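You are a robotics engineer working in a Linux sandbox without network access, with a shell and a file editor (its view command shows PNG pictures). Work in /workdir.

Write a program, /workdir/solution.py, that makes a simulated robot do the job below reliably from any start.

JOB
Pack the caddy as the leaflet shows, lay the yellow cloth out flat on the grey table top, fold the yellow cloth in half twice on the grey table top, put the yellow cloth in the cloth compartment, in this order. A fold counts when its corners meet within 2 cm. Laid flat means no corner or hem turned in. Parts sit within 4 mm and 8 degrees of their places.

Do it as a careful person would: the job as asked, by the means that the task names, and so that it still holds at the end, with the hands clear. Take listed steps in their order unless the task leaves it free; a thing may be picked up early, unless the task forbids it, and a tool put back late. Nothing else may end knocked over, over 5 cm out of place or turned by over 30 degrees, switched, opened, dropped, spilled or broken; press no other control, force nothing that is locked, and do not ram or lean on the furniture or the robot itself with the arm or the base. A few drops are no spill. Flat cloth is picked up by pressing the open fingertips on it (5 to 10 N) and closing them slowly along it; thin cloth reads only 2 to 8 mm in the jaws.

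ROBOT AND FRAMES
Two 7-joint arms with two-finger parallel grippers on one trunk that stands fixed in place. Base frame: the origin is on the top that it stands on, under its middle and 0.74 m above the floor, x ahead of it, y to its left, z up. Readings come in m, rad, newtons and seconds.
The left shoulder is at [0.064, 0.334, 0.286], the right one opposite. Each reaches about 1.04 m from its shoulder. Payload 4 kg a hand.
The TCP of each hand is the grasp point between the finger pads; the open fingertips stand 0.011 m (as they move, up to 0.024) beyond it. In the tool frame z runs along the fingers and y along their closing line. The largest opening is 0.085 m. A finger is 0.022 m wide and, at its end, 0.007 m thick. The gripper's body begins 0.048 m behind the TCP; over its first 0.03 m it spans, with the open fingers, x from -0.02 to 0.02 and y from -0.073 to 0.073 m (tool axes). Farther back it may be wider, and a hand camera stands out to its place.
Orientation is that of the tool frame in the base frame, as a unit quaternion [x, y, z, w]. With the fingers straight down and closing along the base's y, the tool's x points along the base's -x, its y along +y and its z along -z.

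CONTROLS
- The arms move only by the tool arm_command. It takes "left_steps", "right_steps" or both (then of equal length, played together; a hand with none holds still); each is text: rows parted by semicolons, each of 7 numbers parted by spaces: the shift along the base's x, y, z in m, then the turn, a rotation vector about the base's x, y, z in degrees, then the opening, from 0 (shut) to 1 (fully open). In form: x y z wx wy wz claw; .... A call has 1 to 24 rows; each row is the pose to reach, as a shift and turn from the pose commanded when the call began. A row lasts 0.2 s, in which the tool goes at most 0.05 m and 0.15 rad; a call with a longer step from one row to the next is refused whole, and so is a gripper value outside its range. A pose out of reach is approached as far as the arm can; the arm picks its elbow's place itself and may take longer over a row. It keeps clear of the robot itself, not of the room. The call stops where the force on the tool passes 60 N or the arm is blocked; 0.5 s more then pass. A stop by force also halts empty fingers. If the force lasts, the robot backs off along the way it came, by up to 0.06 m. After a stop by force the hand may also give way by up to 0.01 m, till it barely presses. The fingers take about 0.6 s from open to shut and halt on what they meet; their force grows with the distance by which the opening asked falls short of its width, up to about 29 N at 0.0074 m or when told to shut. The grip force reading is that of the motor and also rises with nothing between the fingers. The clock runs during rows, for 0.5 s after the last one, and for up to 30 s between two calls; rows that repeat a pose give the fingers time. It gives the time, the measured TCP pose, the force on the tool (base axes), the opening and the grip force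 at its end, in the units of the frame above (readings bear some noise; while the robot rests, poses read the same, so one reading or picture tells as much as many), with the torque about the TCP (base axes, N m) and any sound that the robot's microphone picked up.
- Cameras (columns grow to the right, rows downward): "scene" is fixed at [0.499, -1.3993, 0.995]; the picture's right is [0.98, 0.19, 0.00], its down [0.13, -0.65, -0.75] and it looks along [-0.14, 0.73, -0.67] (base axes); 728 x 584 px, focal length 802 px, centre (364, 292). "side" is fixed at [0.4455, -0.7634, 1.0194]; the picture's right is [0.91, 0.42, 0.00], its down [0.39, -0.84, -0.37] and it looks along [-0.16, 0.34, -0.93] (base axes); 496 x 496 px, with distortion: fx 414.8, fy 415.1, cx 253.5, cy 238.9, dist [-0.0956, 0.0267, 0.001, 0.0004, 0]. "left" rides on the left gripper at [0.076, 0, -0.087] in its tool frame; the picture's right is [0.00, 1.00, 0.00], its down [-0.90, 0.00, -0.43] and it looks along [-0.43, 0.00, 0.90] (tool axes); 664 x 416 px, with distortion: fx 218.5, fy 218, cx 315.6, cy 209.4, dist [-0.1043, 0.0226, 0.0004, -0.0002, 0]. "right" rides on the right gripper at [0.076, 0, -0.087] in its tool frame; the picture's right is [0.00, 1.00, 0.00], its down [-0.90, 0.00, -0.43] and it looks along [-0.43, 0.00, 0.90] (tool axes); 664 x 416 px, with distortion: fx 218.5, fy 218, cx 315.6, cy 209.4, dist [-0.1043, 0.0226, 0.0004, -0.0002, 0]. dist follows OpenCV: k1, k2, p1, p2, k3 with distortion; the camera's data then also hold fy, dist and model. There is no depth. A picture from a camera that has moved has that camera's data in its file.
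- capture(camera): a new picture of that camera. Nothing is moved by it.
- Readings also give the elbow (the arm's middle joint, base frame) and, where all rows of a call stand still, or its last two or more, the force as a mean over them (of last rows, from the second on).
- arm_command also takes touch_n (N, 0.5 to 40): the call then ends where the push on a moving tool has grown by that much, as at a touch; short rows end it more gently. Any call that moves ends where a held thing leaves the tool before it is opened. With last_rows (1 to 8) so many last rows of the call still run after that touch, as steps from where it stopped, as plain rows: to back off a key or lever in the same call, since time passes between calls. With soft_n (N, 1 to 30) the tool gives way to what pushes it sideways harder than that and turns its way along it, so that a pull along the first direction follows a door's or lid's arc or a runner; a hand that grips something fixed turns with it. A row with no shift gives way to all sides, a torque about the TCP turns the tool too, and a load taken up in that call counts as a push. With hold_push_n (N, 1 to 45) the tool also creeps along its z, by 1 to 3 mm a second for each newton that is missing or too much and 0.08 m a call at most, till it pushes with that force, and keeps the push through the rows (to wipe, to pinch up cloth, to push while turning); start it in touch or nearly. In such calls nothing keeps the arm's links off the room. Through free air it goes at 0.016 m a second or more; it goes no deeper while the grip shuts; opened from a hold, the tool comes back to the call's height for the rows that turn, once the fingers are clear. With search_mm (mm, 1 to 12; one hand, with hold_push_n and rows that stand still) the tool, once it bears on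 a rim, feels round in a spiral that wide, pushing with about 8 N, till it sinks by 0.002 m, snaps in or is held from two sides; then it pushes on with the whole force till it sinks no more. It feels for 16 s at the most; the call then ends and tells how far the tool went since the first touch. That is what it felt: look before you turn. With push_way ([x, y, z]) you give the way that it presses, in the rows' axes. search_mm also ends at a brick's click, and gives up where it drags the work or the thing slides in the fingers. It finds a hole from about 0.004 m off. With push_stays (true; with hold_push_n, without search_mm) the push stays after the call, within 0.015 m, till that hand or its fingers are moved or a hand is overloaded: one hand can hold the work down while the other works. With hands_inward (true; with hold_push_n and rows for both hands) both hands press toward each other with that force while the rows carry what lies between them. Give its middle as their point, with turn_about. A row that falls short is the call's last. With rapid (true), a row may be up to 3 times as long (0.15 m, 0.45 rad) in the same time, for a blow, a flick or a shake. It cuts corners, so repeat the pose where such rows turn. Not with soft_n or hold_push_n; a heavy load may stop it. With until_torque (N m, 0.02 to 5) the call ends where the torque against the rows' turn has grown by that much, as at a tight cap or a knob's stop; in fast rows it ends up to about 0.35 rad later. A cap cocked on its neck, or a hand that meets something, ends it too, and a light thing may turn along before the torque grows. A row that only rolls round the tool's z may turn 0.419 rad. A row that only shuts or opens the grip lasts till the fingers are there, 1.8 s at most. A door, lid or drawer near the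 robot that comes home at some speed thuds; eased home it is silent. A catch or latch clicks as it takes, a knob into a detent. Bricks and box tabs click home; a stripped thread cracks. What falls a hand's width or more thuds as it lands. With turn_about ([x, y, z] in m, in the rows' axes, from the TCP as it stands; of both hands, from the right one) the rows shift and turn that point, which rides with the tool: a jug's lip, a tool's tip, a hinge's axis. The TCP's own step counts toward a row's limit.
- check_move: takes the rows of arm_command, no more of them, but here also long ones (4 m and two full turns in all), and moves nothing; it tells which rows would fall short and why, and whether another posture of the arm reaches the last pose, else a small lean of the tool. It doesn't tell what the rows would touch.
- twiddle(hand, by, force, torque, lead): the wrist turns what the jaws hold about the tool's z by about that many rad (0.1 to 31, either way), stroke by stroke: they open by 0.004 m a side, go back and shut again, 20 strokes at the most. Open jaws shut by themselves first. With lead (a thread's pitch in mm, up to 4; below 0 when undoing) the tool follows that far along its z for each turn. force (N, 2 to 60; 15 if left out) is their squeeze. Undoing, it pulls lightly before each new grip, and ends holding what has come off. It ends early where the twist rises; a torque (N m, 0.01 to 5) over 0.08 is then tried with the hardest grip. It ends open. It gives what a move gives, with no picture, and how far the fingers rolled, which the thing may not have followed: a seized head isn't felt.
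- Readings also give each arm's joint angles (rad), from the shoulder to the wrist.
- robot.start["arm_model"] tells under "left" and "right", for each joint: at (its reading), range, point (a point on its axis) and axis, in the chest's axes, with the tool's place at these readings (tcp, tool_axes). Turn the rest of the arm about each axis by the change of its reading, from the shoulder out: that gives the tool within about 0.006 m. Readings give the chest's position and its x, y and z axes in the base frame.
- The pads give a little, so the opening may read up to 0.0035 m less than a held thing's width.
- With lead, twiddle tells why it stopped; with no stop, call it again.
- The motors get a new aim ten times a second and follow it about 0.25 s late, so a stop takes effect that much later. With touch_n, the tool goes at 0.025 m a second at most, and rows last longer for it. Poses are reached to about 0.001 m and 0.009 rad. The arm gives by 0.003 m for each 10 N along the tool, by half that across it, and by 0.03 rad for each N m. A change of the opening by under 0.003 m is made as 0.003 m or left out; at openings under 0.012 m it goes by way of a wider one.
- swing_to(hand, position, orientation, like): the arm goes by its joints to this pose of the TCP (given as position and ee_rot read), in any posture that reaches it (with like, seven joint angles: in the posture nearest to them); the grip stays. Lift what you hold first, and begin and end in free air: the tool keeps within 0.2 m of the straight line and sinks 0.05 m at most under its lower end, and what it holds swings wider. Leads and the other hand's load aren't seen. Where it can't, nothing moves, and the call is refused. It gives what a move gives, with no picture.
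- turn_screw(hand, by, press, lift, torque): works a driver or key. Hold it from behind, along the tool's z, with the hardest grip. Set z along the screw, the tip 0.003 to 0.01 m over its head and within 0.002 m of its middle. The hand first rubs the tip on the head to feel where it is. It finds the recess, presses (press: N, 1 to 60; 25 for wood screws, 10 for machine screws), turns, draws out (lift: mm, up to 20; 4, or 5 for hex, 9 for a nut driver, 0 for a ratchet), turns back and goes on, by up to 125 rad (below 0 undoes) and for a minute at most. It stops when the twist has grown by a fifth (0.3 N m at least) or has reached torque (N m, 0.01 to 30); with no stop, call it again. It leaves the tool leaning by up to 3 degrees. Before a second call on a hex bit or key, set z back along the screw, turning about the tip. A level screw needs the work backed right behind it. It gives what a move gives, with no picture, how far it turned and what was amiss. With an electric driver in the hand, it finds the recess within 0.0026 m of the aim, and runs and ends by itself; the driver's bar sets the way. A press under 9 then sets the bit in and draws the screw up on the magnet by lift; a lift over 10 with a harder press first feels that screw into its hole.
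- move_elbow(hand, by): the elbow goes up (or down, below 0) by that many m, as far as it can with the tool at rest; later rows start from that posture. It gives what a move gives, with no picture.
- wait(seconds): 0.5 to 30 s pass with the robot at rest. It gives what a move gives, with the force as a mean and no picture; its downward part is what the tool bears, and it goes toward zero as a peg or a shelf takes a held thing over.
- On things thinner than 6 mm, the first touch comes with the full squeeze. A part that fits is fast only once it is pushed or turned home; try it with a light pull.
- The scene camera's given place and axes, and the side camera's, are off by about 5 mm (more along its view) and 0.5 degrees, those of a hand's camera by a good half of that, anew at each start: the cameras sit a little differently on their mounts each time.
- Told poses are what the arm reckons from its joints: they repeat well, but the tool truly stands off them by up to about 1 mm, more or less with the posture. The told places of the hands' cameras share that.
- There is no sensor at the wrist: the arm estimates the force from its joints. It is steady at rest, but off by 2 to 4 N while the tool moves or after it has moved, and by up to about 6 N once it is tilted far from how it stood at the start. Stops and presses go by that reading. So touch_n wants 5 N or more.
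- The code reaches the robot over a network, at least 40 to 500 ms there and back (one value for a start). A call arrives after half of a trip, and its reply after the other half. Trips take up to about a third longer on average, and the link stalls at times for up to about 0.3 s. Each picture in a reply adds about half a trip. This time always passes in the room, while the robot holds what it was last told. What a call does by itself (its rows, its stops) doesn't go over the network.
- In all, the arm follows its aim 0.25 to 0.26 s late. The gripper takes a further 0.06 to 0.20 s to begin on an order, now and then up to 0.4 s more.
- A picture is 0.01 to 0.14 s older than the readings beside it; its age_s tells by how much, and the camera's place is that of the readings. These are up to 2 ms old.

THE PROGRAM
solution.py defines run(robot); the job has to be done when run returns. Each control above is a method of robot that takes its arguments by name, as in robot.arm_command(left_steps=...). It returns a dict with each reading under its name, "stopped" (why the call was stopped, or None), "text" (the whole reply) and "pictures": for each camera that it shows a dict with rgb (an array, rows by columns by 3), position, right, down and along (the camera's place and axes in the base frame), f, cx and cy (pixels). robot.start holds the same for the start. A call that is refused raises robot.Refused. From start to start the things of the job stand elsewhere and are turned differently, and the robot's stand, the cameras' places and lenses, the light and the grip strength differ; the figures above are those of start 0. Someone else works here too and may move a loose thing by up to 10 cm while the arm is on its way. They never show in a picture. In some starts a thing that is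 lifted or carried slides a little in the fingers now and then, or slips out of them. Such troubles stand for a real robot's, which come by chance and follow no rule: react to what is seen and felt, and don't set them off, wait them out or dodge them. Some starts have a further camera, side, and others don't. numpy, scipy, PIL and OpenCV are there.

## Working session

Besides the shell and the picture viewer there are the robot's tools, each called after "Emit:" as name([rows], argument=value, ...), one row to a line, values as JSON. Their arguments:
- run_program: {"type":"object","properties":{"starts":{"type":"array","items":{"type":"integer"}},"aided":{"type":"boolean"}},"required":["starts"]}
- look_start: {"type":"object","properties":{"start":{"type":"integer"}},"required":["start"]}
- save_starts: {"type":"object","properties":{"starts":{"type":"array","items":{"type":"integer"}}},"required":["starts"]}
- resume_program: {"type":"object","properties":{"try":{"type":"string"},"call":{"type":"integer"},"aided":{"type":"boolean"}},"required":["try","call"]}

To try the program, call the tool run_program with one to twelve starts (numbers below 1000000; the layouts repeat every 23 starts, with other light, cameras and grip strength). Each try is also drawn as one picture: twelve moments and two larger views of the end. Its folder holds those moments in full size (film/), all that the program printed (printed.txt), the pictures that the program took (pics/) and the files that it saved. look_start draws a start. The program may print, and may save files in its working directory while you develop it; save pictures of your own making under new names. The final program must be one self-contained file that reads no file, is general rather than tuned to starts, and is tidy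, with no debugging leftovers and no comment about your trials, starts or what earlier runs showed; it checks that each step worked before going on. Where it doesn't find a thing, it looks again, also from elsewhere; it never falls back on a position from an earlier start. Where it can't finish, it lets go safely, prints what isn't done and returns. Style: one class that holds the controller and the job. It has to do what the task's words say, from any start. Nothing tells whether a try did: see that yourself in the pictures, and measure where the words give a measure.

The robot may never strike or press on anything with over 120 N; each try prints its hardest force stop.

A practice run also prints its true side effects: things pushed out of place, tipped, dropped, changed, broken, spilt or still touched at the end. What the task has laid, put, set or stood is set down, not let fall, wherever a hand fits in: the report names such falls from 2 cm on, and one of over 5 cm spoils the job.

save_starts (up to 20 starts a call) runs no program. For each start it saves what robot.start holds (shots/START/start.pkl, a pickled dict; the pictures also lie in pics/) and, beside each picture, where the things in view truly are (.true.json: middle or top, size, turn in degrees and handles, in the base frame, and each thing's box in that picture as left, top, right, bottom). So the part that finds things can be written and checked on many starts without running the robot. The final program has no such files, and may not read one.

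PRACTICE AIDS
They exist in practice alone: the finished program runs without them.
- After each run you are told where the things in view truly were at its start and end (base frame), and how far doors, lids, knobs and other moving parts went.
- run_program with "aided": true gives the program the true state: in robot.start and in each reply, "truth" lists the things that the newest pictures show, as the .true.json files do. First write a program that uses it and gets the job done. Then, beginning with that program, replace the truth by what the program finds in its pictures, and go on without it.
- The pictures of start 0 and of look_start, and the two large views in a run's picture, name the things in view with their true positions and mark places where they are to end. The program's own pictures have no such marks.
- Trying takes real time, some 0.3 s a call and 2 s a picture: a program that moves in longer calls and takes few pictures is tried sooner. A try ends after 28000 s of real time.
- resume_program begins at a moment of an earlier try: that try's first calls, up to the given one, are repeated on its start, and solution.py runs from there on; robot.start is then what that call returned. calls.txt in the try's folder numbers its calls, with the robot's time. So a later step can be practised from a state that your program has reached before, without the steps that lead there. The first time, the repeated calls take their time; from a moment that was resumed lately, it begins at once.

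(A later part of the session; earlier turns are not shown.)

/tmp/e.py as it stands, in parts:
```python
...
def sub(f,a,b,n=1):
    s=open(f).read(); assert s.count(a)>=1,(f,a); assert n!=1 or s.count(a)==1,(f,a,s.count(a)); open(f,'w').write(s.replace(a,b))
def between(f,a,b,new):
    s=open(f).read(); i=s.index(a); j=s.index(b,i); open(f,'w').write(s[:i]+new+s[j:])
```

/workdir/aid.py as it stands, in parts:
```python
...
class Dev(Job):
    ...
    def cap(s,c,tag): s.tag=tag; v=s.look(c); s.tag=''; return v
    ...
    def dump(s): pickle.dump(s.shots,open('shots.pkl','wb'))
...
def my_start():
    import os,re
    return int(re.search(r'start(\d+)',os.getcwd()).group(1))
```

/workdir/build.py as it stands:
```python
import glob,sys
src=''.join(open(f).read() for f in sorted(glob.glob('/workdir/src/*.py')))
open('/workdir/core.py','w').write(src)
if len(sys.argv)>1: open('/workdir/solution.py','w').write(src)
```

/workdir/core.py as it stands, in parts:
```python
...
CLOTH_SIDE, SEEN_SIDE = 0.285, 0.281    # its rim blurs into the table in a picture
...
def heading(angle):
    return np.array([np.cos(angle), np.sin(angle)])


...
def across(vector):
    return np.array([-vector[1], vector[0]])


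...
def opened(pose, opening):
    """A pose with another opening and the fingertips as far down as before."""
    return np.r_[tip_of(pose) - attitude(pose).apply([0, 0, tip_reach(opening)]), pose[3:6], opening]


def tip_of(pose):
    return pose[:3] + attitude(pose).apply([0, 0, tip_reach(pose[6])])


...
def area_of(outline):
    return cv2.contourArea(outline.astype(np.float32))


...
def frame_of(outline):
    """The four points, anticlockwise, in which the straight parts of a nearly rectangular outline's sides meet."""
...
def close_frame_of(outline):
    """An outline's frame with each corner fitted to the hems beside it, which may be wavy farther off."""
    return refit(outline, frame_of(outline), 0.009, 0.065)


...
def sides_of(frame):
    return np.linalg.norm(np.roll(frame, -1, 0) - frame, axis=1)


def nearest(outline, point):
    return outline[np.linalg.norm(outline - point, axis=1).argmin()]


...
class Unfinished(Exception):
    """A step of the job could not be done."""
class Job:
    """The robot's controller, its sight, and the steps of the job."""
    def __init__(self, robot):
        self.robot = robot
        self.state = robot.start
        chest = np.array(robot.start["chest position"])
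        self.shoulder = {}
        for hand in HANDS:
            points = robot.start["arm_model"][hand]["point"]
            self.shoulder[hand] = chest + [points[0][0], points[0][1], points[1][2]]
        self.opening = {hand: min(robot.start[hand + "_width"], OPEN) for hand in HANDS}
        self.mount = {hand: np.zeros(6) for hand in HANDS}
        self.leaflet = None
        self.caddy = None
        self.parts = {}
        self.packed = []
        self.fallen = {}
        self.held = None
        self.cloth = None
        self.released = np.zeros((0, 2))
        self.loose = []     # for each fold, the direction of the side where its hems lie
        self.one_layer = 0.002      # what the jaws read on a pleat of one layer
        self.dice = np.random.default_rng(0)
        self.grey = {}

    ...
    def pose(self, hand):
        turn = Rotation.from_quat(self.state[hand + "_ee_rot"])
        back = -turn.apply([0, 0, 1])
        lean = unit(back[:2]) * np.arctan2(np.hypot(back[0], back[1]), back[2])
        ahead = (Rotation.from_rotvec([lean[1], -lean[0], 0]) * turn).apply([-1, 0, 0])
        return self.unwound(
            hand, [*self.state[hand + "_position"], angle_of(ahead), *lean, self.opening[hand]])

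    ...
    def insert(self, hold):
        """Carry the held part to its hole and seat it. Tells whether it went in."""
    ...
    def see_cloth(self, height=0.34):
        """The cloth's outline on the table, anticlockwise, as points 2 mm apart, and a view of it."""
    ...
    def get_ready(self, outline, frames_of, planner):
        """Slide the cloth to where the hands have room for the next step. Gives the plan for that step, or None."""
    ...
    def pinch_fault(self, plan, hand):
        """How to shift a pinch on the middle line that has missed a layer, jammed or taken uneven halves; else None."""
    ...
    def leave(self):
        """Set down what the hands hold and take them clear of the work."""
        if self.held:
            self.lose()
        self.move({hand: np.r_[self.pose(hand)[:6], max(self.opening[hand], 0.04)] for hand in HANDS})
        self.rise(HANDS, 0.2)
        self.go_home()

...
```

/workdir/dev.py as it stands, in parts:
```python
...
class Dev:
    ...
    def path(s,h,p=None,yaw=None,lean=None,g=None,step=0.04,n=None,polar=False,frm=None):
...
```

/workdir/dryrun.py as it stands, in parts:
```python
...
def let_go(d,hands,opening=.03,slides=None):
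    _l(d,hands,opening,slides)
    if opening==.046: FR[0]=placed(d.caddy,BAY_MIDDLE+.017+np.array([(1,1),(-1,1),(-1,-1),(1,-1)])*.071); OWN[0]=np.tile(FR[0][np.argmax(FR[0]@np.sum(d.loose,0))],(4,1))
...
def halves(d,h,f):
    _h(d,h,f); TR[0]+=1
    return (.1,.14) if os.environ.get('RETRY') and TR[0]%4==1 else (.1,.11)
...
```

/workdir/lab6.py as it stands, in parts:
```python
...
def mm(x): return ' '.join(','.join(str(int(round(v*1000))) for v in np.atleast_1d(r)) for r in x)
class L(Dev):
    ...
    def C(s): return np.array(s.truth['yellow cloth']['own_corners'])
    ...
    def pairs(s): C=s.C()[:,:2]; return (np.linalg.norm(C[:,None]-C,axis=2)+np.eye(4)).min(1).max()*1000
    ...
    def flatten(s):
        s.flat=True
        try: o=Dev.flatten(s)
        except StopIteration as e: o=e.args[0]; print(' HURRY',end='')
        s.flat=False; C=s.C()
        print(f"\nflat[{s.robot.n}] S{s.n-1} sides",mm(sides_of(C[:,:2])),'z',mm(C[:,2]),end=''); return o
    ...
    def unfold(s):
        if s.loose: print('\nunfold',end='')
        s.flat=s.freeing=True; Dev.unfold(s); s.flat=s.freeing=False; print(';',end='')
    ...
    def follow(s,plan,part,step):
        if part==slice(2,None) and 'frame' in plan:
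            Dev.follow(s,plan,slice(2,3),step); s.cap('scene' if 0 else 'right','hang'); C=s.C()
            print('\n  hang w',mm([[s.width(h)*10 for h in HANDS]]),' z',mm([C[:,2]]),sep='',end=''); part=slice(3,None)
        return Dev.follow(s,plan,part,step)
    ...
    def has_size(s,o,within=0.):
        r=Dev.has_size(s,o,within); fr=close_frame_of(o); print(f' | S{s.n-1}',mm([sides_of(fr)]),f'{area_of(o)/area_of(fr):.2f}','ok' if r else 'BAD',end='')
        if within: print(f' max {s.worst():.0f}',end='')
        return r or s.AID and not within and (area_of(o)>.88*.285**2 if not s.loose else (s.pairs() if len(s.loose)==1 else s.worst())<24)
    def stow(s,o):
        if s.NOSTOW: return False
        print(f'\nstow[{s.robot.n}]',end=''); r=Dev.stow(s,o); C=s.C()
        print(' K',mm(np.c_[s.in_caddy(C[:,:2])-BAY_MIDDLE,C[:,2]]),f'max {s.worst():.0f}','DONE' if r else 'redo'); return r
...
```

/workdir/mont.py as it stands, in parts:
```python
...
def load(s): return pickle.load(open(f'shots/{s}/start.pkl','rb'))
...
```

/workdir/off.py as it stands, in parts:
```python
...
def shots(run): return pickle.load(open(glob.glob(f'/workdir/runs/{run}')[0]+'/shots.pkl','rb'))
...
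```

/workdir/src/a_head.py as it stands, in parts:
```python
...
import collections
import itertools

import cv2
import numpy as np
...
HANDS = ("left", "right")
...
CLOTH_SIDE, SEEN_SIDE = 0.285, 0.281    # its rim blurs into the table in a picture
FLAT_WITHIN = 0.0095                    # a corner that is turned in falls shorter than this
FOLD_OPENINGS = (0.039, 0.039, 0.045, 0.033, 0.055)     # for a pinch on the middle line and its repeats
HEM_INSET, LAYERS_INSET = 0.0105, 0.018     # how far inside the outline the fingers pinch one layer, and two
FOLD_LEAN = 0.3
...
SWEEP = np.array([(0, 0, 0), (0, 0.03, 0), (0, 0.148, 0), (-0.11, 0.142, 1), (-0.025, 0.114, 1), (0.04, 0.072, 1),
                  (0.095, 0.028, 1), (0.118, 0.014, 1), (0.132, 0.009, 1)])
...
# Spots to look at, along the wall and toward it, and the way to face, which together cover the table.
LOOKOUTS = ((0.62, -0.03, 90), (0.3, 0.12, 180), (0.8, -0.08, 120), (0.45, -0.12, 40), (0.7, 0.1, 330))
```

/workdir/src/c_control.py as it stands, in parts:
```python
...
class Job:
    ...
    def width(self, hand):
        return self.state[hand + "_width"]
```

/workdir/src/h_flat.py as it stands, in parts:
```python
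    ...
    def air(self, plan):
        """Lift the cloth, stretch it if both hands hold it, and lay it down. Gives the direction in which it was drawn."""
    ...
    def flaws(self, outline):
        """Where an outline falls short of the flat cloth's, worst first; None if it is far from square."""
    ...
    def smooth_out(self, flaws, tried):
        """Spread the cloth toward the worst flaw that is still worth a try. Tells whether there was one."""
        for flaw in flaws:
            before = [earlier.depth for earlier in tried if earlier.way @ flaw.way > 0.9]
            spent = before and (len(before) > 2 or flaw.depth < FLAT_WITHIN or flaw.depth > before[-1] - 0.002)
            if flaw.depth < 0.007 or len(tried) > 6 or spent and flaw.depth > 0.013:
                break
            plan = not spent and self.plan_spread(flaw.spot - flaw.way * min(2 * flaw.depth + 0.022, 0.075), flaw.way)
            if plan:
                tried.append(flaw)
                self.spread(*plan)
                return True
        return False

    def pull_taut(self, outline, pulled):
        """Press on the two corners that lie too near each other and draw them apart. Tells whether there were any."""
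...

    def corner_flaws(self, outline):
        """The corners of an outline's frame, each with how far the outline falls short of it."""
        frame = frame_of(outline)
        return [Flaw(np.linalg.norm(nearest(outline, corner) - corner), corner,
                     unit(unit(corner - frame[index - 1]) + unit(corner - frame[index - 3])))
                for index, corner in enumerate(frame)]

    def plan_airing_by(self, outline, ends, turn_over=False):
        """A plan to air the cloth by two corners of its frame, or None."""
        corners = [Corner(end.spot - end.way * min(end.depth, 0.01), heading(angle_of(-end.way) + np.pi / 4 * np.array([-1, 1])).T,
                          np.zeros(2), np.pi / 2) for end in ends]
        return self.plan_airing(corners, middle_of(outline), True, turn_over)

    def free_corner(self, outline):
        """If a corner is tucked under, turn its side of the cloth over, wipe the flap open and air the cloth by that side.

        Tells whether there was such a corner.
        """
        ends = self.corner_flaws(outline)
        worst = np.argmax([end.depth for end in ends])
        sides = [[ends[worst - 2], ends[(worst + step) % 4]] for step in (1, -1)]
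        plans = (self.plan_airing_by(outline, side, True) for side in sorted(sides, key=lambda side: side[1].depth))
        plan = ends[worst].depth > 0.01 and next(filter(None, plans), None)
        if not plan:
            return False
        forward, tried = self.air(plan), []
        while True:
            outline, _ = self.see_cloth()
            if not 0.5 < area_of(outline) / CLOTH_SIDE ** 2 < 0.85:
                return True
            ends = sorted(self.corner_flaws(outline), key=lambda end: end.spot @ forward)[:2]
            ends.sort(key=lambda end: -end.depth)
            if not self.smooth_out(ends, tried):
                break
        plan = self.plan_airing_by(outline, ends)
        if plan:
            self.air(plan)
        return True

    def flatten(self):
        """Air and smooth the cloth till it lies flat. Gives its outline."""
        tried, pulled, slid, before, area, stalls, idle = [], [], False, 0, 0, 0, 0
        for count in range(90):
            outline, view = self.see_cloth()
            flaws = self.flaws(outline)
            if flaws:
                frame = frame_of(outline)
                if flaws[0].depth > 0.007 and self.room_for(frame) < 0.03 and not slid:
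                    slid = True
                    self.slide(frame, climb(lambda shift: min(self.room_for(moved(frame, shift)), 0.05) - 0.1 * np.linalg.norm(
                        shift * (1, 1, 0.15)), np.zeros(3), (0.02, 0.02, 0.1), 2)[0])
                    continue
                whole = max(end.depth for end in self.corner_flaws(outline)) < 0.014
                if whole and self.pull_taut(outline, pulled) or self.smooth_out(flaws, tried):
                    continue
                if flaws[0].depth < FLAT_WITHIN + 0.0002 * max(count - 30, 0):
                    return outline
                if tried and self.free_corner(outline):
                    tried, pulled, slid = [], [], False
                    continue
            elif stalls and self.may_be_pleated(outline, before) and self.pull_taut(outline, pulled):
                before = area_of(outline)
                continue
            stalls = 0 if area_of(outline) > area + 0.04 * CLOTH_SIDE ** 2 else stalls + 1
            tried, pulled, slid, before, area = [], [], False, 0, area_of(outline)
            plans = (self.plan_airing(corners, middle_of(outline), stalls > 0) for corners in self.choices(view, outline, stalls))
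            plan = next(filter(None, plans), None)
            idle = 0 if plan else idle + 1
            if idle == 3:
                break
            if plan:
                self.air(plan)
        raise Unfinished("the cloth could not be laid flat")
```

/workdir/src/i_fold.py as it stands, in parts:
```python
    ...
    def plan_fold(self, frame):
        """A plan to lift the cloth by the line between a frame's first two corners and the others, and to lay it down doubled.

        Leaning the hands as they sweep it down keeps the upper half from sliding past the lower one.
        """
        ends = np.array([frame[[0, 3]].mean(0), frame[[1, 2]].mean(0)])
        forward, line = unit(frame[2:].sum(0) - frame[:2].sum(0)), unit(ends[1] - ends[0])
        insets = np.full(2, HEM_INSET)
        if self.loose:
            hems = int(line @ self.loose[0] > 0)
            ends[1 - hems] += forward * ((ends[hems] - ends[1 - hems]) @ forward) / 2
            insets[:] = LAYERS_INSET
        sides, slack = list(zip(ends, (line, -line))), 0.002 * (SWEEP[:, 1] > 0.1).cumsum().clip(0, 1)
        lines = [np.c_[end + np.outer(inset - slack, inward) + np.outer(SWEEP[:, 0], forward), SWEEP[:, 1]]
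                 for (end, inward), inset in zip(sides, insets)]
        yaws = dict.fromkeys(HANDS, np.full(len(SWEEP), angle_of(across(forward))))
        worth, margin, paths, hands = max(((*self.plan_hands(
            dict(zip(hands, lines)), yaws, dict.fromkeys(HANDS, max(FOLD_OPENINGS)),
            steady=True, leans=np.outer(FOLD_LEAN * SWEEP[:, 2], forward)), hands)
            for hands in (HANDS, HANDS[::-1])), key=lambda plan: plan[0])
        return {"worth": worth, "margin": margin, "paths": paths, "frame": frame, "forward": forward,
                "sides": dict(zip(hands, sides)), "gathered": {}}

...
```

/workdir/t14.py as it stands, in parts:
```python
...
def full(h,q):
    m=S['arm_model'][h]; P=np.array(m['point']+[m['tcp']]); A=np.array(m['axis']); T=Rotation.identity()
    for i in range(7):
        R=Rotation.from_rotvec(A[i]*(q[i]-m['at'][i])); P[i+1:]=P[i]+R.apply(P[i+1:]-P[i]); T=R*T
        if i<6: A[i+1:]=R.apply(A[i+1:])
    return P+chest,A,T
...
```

```bash
cd /workdir; cat > /tmp/ed.py <<'EOF'
exec(open('/tmp/e.py').read())
f='src/a_head.py'
sub(f,"import itertools\n","import itertools\nimport time\n")
sub(f,'''FLAT_WITHIN = 0.0095                    # a corner that is turned in falls shorter than this
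FOLD_OPENINGS = (0.039, 0.039, 0.045, 0.033, 0.055)     # for a pinch on the middle line and its repeats
''','''FLAT_WITHIN, CORNER_WITHIN = 0.0105, 0.0085     # how far an outline may fall short of the square, and of its own corners
# A pinch on the middle line and its repeats: the opening, by how much two layers must read thicker than one,
# and by how much the halves may differ.
FOLD_PINCHES = ((0.039, 0.0006, 0.015), (0.039, 0.0006, 0.015), (0.036, 0.0004, 0.015), (0.042, 0.0002, 0.02),
                (0.039, 0.0002, 0.02))
''')
sub(f,'''LOOKOUTS = (''','''LOOKOUTS = (''')
sub(f,'''(0.7, 0.1, 330))
''','''(0.7, 0.1, 330))
ROBOT_SECONDS, REAL_SECONDS = 8000, 24000       # how long to go on, by the robot's clock and by the computer's
''')
sub(f,'''        self.state = robot.start
''','''        self.state = robot.start
        self.begun = time.time()
''')
f='src/h_flat.py'
sub(f,'''    def corner_flaws(self, outline):
        """The corners of an outline's frame, each with how far the outline falls short of it."""
        frame = frame_of(outline)
''','''    def corner_flaws(self, outline, framer=frame_of):
        """The corners of an outline's frame, each with how far the outline falls short of it."""
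        frame = framer(outline)
''')
sub(f,'''    def plan_airing_by(self''','''    def corner_gap(self, outline, framer=frame_of):
        return max(end.depth for end in self.corner_flaws(outline, framer))

    def plan_airing_by(self''')
sub(f,'''        ends = self.corner_flaws(outline)
        worst = np.argmax''','''        ends = self.corner_flaws(outline, close_frame_of)
        worst = np.argmax''')
sub(f,"plan = ends[worst].depth > 0.01 and","plan = ends[worst].depth > CORNER_WITHIN and")
sub(f,'''        for count in range(90):
            outline, view = self.see_cloth()
''','''        for count in itertools.count():
            if self.time_left() < 150 or idle == 3:
                raise Unfinished("the cloth could not be laid flat")
            outline, view = self.see_cloth()
''')
sub(f,'''                whole = max(end.depth for end in self.corner_flaws(outline)) < 0.014
                if whole and self.pull_taut(outline, pulled) or self.smooth_out(flaws, tried):
                    continue
                if flaws[0].depth < FLAT_WITHIN + 0.0002 * max(count - 30, 0):
                    return outline
''','''                if self.corner_gap(outline) < 0.014 and self.pull_taut(outline, pulled) or self.smooth_out(flaws, tried):
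                    continue
                square = (flaws[0].depth < FLAT_WITHIN + 0.0002 * np.clip(count - 20, 0, 15)
                          and sides_of(frame).min() > SEEN_SIDE - 0.012)
                if square and self.corner_gap(outline, close_frame_of) < CORNER_WITHIN or self.time_left() < 400:
                    return outline
''')
sub(f,'''            if idle == 3:
                break
            if plan:
                self.air(plan)
        raise Unfinished("the cloth could not be laid flat")
''','''            if plan:
                self.air(plan)
''')
f='src/i_fold.py'
between(f,"        insets = np.full(2, HEM_INSET)\n","        yaws = dict.fromkeys(HANDS, np.full(len(SWEEP)",'''        if self.loose:      # the end at the crease leans toward the other, so that the line is square to the hems
            hems = int(line @ self.loose[0] > 0)
            ends[1 - hems] += forward * ((ends[hems] - ends[1 - hems]) @ forward) / 2
        sides = list(zip(ends, (line, -line)))
        insets = (LAYERS_INSET if self.loose else HEM_INSET) - 0.002 * (SWEEP[:, 1] > 0.1).cumsum().clip(0, 1)
        lines = [np.c_[end + np.outer(insets, inward) + np.outer(SWEEP[:, 0], forward), SWEEP[:, 1]] for end, inward in sides]
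''')
EOF
python3 /tmp/ed.py; cat /tmp/e.py; sed -n 46,135p src/i_fold.py
```

```text
import re
def sub(f,a,b,n=1):
    s=open(f).read(); assert s.count(a)>=1,(f,a); assert n!=1 or s.count(a)==1,(f,a,s.count(a)); open(f,'w').write(s.replace(a,b))
def between(f,a,b,new):
    s=open(f).read(); i=s.index(a); j=s.index(b,i); open(f,'w').write(s[:i]+new+s[j:])
            outline, _ = self.see_cloth()
        return plan if plan and plan["margin"] > -0.003 else None

    def plan_fold(self, frame):
        """A plan to lift the cloth by the line between a frame's first two corners and the others, and to lay it down doubled.

        Leaning the hands as they sweep it down keeps the upper half from sliding past the lower one.
        """
        ends = np.array([frame[[0, 3]].mean(0), frame[[1, 2]].mean(0)])
        forward, line = unit(frame[2:].sum(0) - frame[:2].sum(0)), unit(ends[1] - ends[0])
        insets = np.full(2, HEM_INSET)
        if self.loose:
            hems = int(line @ self.loose[0] > 0)
            ends[1 - hems] += forward * ((ends[hems] - ends[1 - hems]) @ forward) / 2
            insets[:] = LAYERS_INSET
        sides, slack = list(zip(ends, (line, -line))), 0.002 * (SWEEP[:, 1] > 0.1).cumsum().clip(0, 1)
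        lines = [np.c_[end + np.outer(inset - slack, inward) + np.outer(SWEEP[:, 0], forward), SWEEP[:, 1]]
                 for (end, inward), inset in zip(sides, insets)]
        yaws = dict.fromkeys(HANDS, np.full(len(SWEEP), angle_of(across(forward))))
        worth, margin, paths, hands = max(((*self.plan_hands(
            dict(zip(hands, lines)), yaws, dict.fromkeys(HANDS, max(FOLD_OPENINGS)),
            steady=True, leans=np.outer(FOLD_LEAN * SWEEP[:, 2], forward)), hands)
            for hands in (HANDS, HANDS[::-1])), key=lambda plan: plan[0])
        return {"worth": worth, "margin": margin, "paths": paths, "frame": frame, "forward": forward,
                "sides": dict(zip(hands, sides)), "gathered": {}}

    def halves(self, hand, forward):
        """How far the cloth reaches on the table behind and ahead of a hand that has raised its middle."""
        along, aside = np.arange(-0.17, 0.1701, 0.001), np.arange(-0.02, 0.0201, 0.002)
        spots = tip_of(self.pose(hand))[:2] + along[:, None, None] * forward + aside[:, None] * across(forward)
        view = self.look(hand)
        covered = along[np.sum(self.sample(view, self.evidence(view, "yellow"), level(spots, 0.002)) > 0, 1) > 3]
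        return -covered.min(initial=0), covered.max(initial=0)

    def pinch_fault(self, plan, hand):
        """How to shift a pinch on the middle line that has missed a layer, jammed or taken uneven halves; else None."""
        forward, (_, inward) = plan["forward"], plan["sides"][hand]
        behind, ahead = self.halves(hand, forward)
        uneven = ahead - behind
        least = self.one_layer + 0.0003 if self.loose and inward @ self.loose[0] < 0 else 0.0006
        if least < self.width(hand) < 0.006 and abs(uneven) < 0.02:
            return None
        return np.clip(uneven / 4, -0.006, 0.006) * forward

    def raise_middle(self, plan):
        """Pinch the ends of the cloth's middle line and raise them, till all layers come along in even halves.

        Tells whether the hands hold the cloth well.
        """
        paths, hands = plan["paths"], HANDS
        for hand, (end, inward) in plan["sides"].items():
            paths[hand][:, :2] += np.clip((nearest(self.cloth, end) - end) @ inward, -0.01, 0.01) * inward
        for opening in FOLD_OPENINGS:
            self.pinch({hand: opened(paths[hand][0], opening) for hand in hands}, dict.fromkeys(hands, np.zeros(2)), HANDS)
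            plan["gathered"].update(dict.fromkeys(hands, opening))
            self.follow(plan, slice(1, 2), 0.02)
            faults = {hand: self.pinch_fault(plan, hand) for hand in hands}
            hands = [hand for hand in hands if faults[hand] is not None]
            if not hands:
                self.one_layer = max(self.width(hand) for hand in HANDS)
                return True
            self.move({hand: raised(path[1], 0.004 - SWEEP[1, 1]) for hand, path in paths.items()}, 0.02)
            self.let_go(hands, opening, dict.fromkeys(hands, np.zeros(2)))
            for hand in hands:
                paths[hand][:, :2] += faults[hand]
        hands = [hand for hand in HANDS if hand not in hands]
        if hands:
            self.let_go(hands, FOLD_OPENINGS[0], dict.fromkeys(hands, np.zeros(2)))
        return False

    def sweep_down(self, plan):
        """Lift the cloth till its halves hang side by side, and lay them down. Tells whether the grips held."""
        forward, slant = plan["forward"], np.arccos(np.minimum(SWEEP[2:, 1] / 0.11, 1))
        for hand, path in plan["paths"].items():    # a hand with more cloth in its jaws keeps nearer to the hems
            more = (plan["gathered"][hand] - FOLD_OPENINGS[0]) / 2
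            path[2:, :3] -= more * np.c_[np.outer(np.sin(slant), forward), np.cos(slant)]
        held = self.follow(plan, slice(2, None), 0.02) and self.grips_hold(HANDS)
        if not self.move({hand: [self.pose(hand) + np.r_[ahead * forward, up, 0, 0, 0, gap] for ahead, up, gap in RELEASE]
                          for hand in HANDS}):
            self.let_go(HANDS, 0.05)
        self.cloth = (plan["frame"].mean(0) + forward * CLOTH_SIDE / 4)[None]
        return held

    def hems_of(self, frame):
        """A frame, begun at each of the sides that a fold across its length may run along."""
        return [np.roll(frame, -k, 0) for k in range(4) if sides_of(frame)[k - 1] > 0.2]

    def has_size(self, outline, within=0.0):
        """Whether an outline is the rectangle that the folds so far give if their corners meet."""
        frame = close_frame_of(outline)Traceback (most recent call last):
  File "/tmp/ed.py", line 17, in <module>
    sub(f,'''        self.state = robot.start
    ~~~^^^^^^^^^^^^^^^^^^^^^^^^^^^^^^^^^^^^^^
    ''','''        self.state = robot.start
    ^^^^^^^^^^^^^^^^^^^^^^^^^^^^^^^^^^^^^^^
            self.begun = time.time()
            ^^^^^^^^^^^^^^^^^^^^^^^^
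    ''')
    ^^^^
  File "<string>", line 3, in sub
AssertionError: ('src/a_head.py', '        self.state = robot.start\n')
```

```bash
cd /workdir; python3 - <<'EOF'
s=open('/tmp/ed.py').read()
i=s.index("sub(f,'''        self.state = robot.start")
s="exec(open('/tmp/e.py').read())\nf='src/c_control.py'\n"+s[i:]
s+='''
sub(f,"max(FOLD_OPENINGS)),\\n            steady=True, leans","max(FOLD_PINCHES)[0]), steady=True,\\n            leans")
sub(f,', "gathered": {}}','}')
sub(f,"a hand that has raised its middle","a hand that has pinched its middle")
between(f,"    def pinch_fault(self","        held = self.follow(plan, slice(2",\'\'\'    def pinch_faults(self, plan, surplus, tolerance):
        """The hands whose pinch on the middle line has missed a layer, jammed or taken uneven halves, each with a better shift."""
        uneven = {hand: np.diff(self.halves(hand, plan["forward"]))[0] for hand in HANDS}
        skewed = self.loose and abs(uneven["left"] - uneven["right"]) > tolerance and max(HANDS, key=lambda hand: abs(uneven[hand]))
        faults = {}
        for hand, (_, inward) in plan["sides"].items():
            least = self.one_layer + surplus if self.loose and inward @ self.loose[0] < 0 else 0.0006
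            if not least < self.width(hand) < 0.006 or abs(uneven[hand]) > tolerance or hand == skewed:
                faults[hand] = np.clip(uneven[hand] / 4, -0.006, 0.006) * plan["forward"]
        return faults

    def pinch_middle(self, plan):
        """Pinch the ends of the cloth's middle line, till all layers come along in even halves. Tells whether they did."""
        paths, hands = plan["paths"], HANDS
        for hand, (end, inward) in plan["sides"].items():
            paths[hand][:, :2] += np.clip((nearest(self.cloth, end) - end) @ inward, -0.01, 0.01) * inward
        for opening, *demands in FOLD_PINCHES:
            self.pinch({hand: opened(paths[hand][0], opening) for hand in hands}, dict.fromkeys(hands, np.zeros(2)), HANDS)
            faults = self.pinch_faults(plan, *demands)
            if not faults:
                self.one_layer = min(max(self.width(hand) for hand in HANDS), 0.0022)
                return True
            hands = list(faults)
            self.let_go(hands, opening, dict.fromkeys(hands, np.zeros(2)))
            for hand, shift in faults.items():
                paths[hand][:, :2] += shift
        hands = [hand for hand in HANDS if hand not in hands]
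        if hands:
            self.let_go(hands, opening, dict.fromkeys(hands, np.zeros(2)))
        return False

    def sweep_down(self, plan):
        """Lift the cloth till its halves hang side by side, and lay them down. Tells whether the grips held."""
        forward = plan["forward"]
        self.follow(plan, slice(1, 2), 0.02)
\'\'\')
between(f,"    def has_size(self","    def unfold(self",\'\'\'    def is_neat(self, outline):
        """Whether an outline is the rectangle that the folds so far give if their corners meet.

        The less time is left for another attempt, the rougher it may be.
        """
        leeway = np.interp(self.time_left(), (600, 700, 1200, 2400), (0.05, 0.006, 0.002, 0))
        frame = close_frame_of(outline)
        sides = sides_of(frame)
        off = np.where(sides > 0.2, np.abs(sides - CLOTH_SIDE) - 0.012, np.abs(sides - CLOTH_SIDE / 2) - 0.007)
        return (np.sum(sides > 0.2) == 4 - 2 * len(self.loose) and off.max() < leeway
                and area_of(outline) > (0.94 - 6 * leeway) * area_of(frame)
                and (len(self.loose) < 2 or self.corner_gap(outline) < CORNER_WITHIN + leeway))

    def fold(self, outline):
        """Fold the cloth in half. Gives its new outline, or None if the fold came out badly."""
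        for _ in range(3):
            plan = self.get_ready(outline, self.hems_of, self.plan_fold)
            if plan is None:
                return None
            pinched = self.pinch_middle(plan)
            if pinched:
                self.loose.append(-plan["forward"])
                if not self.sweep_down(plan):
                    return None
            outline, _ = self.see_cloth()
            if not self.is_neat(outline):
                return None
            if pinched:
                return outline
        return None

\'\'\')
sub(f,\'\'\'            if not self.has_size(outline, 0.007):
                break
\'\'\',\'\'\'            if sides_of(frame_of(outline)).max() > 0.18 or not 0.19 < area_of(outline) / CLOTH_SIDE ** 2 < 0.31:
                break
\'\'\')
between(f,"    def put_cloth_away(self","    def leave(self",\'\'\'    def time_left(self):
        """For how many seconds the robot may still go on, at the pace so far."""
        spent = time.time() - self.begun
        return min(ROBOT_SECONDS - self.state["time"], (REAL_SECONDS - spent) * (self.state["time"] + 10) / (spent + 10))

    def put_cloth_away(self):
        """Lay the cloth flat, fold it twice and stow it; after a step that came out badly, begin again."""
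        while self.time_left() > 300:
            self.unfold()
            outline = self.flatten()
            while outline is not None and len(self.loose) < 2:
                outline = self.fold(outline)
            if outline is not None and self.stow(outline):
                return
        raise Unfinished("the time for it ran out")

\'\'\')
sub(f,"except Unfinished as trouble:","except (Unfinished, self.robot.Refused, ArithmeticError, LookupError, ValueError, cv2.error) as trouble:")
'''
exec(s)
EOF
python3 build.py
cat > lab9.py <<'EOF'
"""cloth cycles with truth, inset 18"""
from lab6 import *
import lab6,os
class L9(L):
    REAL=2900
    def see_cloth(s,*a,**k):
        if time.time()-s.begun>s.REAL-(200 if s.flat else 0) or s.state['time']>s.CAP: raise Unfinished('time cap')
        s.tag=f'S{s.n}'; o,v=Dev.see_cloth(s,*a,**k); s.shots[-1]['outline']=o; s.tag=''; s.shot=s.shots[-1]; s.n+=1
        if s.flat:
            f=s.flaws(o); g=s.corner_gap(o,close_frame_of) if f else 0; print(f" {area_of(o)/.285**2*100:.0f}"+(f"g{f[0].depth*1000:.0f}/{g*1000:.0f}" if f else ''),end='')
            if f and s.state['time']>s.HURRY and f[0].depth<.013 and g<.009 and not s.freeing: raise StopIteration(o)
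        return o,v
    def choices(s,view,outline,stalls):
        R=Dev.choices(s,view,outline,stalls); C=s.C()[:,:2]
        def key(cs):
            d=[np.linalg.norm(C-c.point,axis=1) for c in cs]; ids=[x.argmin() for x in d]
            return not(len(cs)==2 and (ids[0]-ids[1])%2 and all(x.min()<.022 and np.sort(x)[1]>.04 for x in d))
        return R if stalls>1 or not s.AID else sorted(R,key=key)
    def pinch(s,poses,*a):
        if s.folding: print(f"\n  o{max(p[6] for p in poses.values())*1000:.0f}{''.join(h[0] for h in poses)}",end='')
        return Dev.pinch(s,poses,*a)
    def pinch_middle(s,plan):
        s.plan=plan; C=s.C(); f=plan['forward']; s.near=[i for i in range(4) if (C[i,:2]-plan['frame'].mean(0))@f<0]
        s.open_side=s.loose and max(HANDS,key=lambda h:plan['paths'][h][0][:2]@s.loose[0])
        print(f"\nf{len(s.loose)+1}[{s.robot.n}]{s.state['time']:.0f}s m{plan['margin']*1000:.0f} p",*[f"{np.hypot(*plan['paths'][h][0][4:6]):.1f}" for h in HANDS],end='')
        s.folding=True; r=Dev.pinch_middle(s,plan); s.folding=False; print('' if r else ' MISS',end=''); return r
    def is_neat(s,o):
        r=Dev.is_neat(s,o); fr=close_frame_of(o); print(f' | S{s.n-1}',mm([sides_of(fr)]),f'{area_of(o)/area_of(fr):.2f} g',mm([[e.depth for e in s.corner_flaws(o)]]),'ok' if r else 'BAD',end='')
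        return r or s.AID and (area_of(o)>.88*.285**2 if not s.loose else s.pairs()<16 if len(s.loose)==1 else s.worst()<35)
    def plan_spread(s,p,w,*a):
        r=Dev.plan_spread(s,p,w,*a)
        if a: s.cap('right','laid'); print(f" laid {s.worst():.0f} z",mm([s.C()[:,2]]),'wipe' if r else 'nowipe',end='')
        return r
def start(robot,**k):
    d=L9(robot); vars(d).update(k)
    try: d.run()
    except Exception: traceback.print_exc()
    print(f" end {d.state['time']:.0f}s"); d.dump()
EOF
cat > solution.py <<'EOF'
import sys; sys.path.insert(0,"/workdir")
import lab9,aid,os
def run(robot):
    k=aid.my_start(); dry='dry' in os.getcwd()
    lab9.start(robot,LOOP=not dry,CAP=1000,HURRY=200,PACK=k in(100,107),REAL=3000)
EOF
(timeout 300 python3 dryrun.py 46 -10 .25 .02 | cut -c1-200) & (RETRY=1 timeout 300 python3 dryrun.py 51 30 .22 -.02 | cut -c1-200 > /tmp/o2; cat /tmp/o2); wait
```

```text
; 97g1/1
flat[4] S0 sides 281 281 281 281 z 50 50 50 50 >-30
f1[12]0s m6 p 0.1 0.1
  o39lr l w20 h100,140 t-140,141 r w20 h100,110 t-140,141
  o39l l w20 h100,110 t-146,135 r w20 h100,110 t-140,141
  hang w30,30 z50,50,50,50 | 0,0,0 0,0,0  | S2 140,281,141,281 1.00 g 0,0,0,1 ok
f2[39]0s m4 p 0.2 0.1
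  o39lr l* w30 h100,140 t-140,-140,141,141 r w30 h100,110 t
  o39l l* w30 h100,110 t-146,-146,135,135 r w30 h100,110 t
  hang w30,30 z50,50,50,50 | 0,0,50 0,0,50 0,0,50 0,0,50 max 0  | S3 140,140,141,140 1.00 g 1,0,0,1 ok
stow[64] laid 0 z 50,50,50,50 wipes K -54,88,50 -54,88,50 -54,88,50 -54,88,50 max 0 DONE
 end 0s
; 97g1/1
flat[4] S0 sides 281 281 281 281 z 50 50 50 50 >-17
f1[12]0s m32 p 0.1 0.1
  o39lr l w20 h100,110 t-140,141 r w20 h100,110 t-141,140
  hang w30,30 z50,50,50,50 | 0,0,0 0,0,0  | S2 141,281,140,281 1.00 g 1,0,0,0 ok >0
f2[36]0s m4 p 0.1 0.2
  o39lr l* w30 h100,110 t-140,-140,141,141 r w30 h100,110 t
  hang w30,30 z50,50,50,50 | 0,0,50 0,0,50 0,0,50 0,0,50 max 0  | S4 141,140,140,140 1.00 g 1,0,0,0 ok
stow[52] >-54 laid 0 z 50,50,50,50 wipes K -54,88,50 -54,88,50 -54,88,50 -54,88,50 max 0 DONE
 end 0s
```

```bash
cd /workdir; cat > /tmp/h.py <<'EOF'
import sys; sys.path.insert(0,'/workdir')
import pickle,types
from core import *
S0=pickle.load(open('shots/1/start.pkl','rb'))
for run,ids in(('082',(3,4)),('083',(0,2,4,6,8))):
    S=pickle.load(open(f'runs/{run}_start78/shots.pkl','rb'))
    for i in ids:
        x=S[i]; r=types.SimpleNamespace(start=S0,capture=lambda camera:{'pictures':{camera:x['pic']}}); j=Job(r); j.state=x['read']; j.opening=dict.fromkeys(HANDS,0.); j.mount['right']=x['mount']
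        f=across(heading(j.pose('right')[3])); C=np.array([t for t in x['truth'] if t['name']=='yellow cloth'][0]['own_corners'])
        print(run,x['tag'],np.round(np.array(j.halves('right',f))*1000),np.round(np.sort((C[:,:2]-tip_of(j.pose('right'))[:2])@f)*1000))
EOF
python3 /tmp/h.py
```

```text
082 open [124. 131.] [-125. -123.  128.  129.]
082 low [123. 128.] [-123. -120.  121.  121.]
083 i18o39F8 [130. 135.] [-125. -123.  123.  125.]
083 i18o39F16 [128. 136.] [-120. -115.  121.  124.]
083 i26o39F8 [129. 129.] [-118. -110.  114.  115.]
083 i11o39F16 [126. 126.] [-121. -115.  109.  110.]
083 i18o33F16 [125. 127.] [-111. -108.  107.  107.]
```

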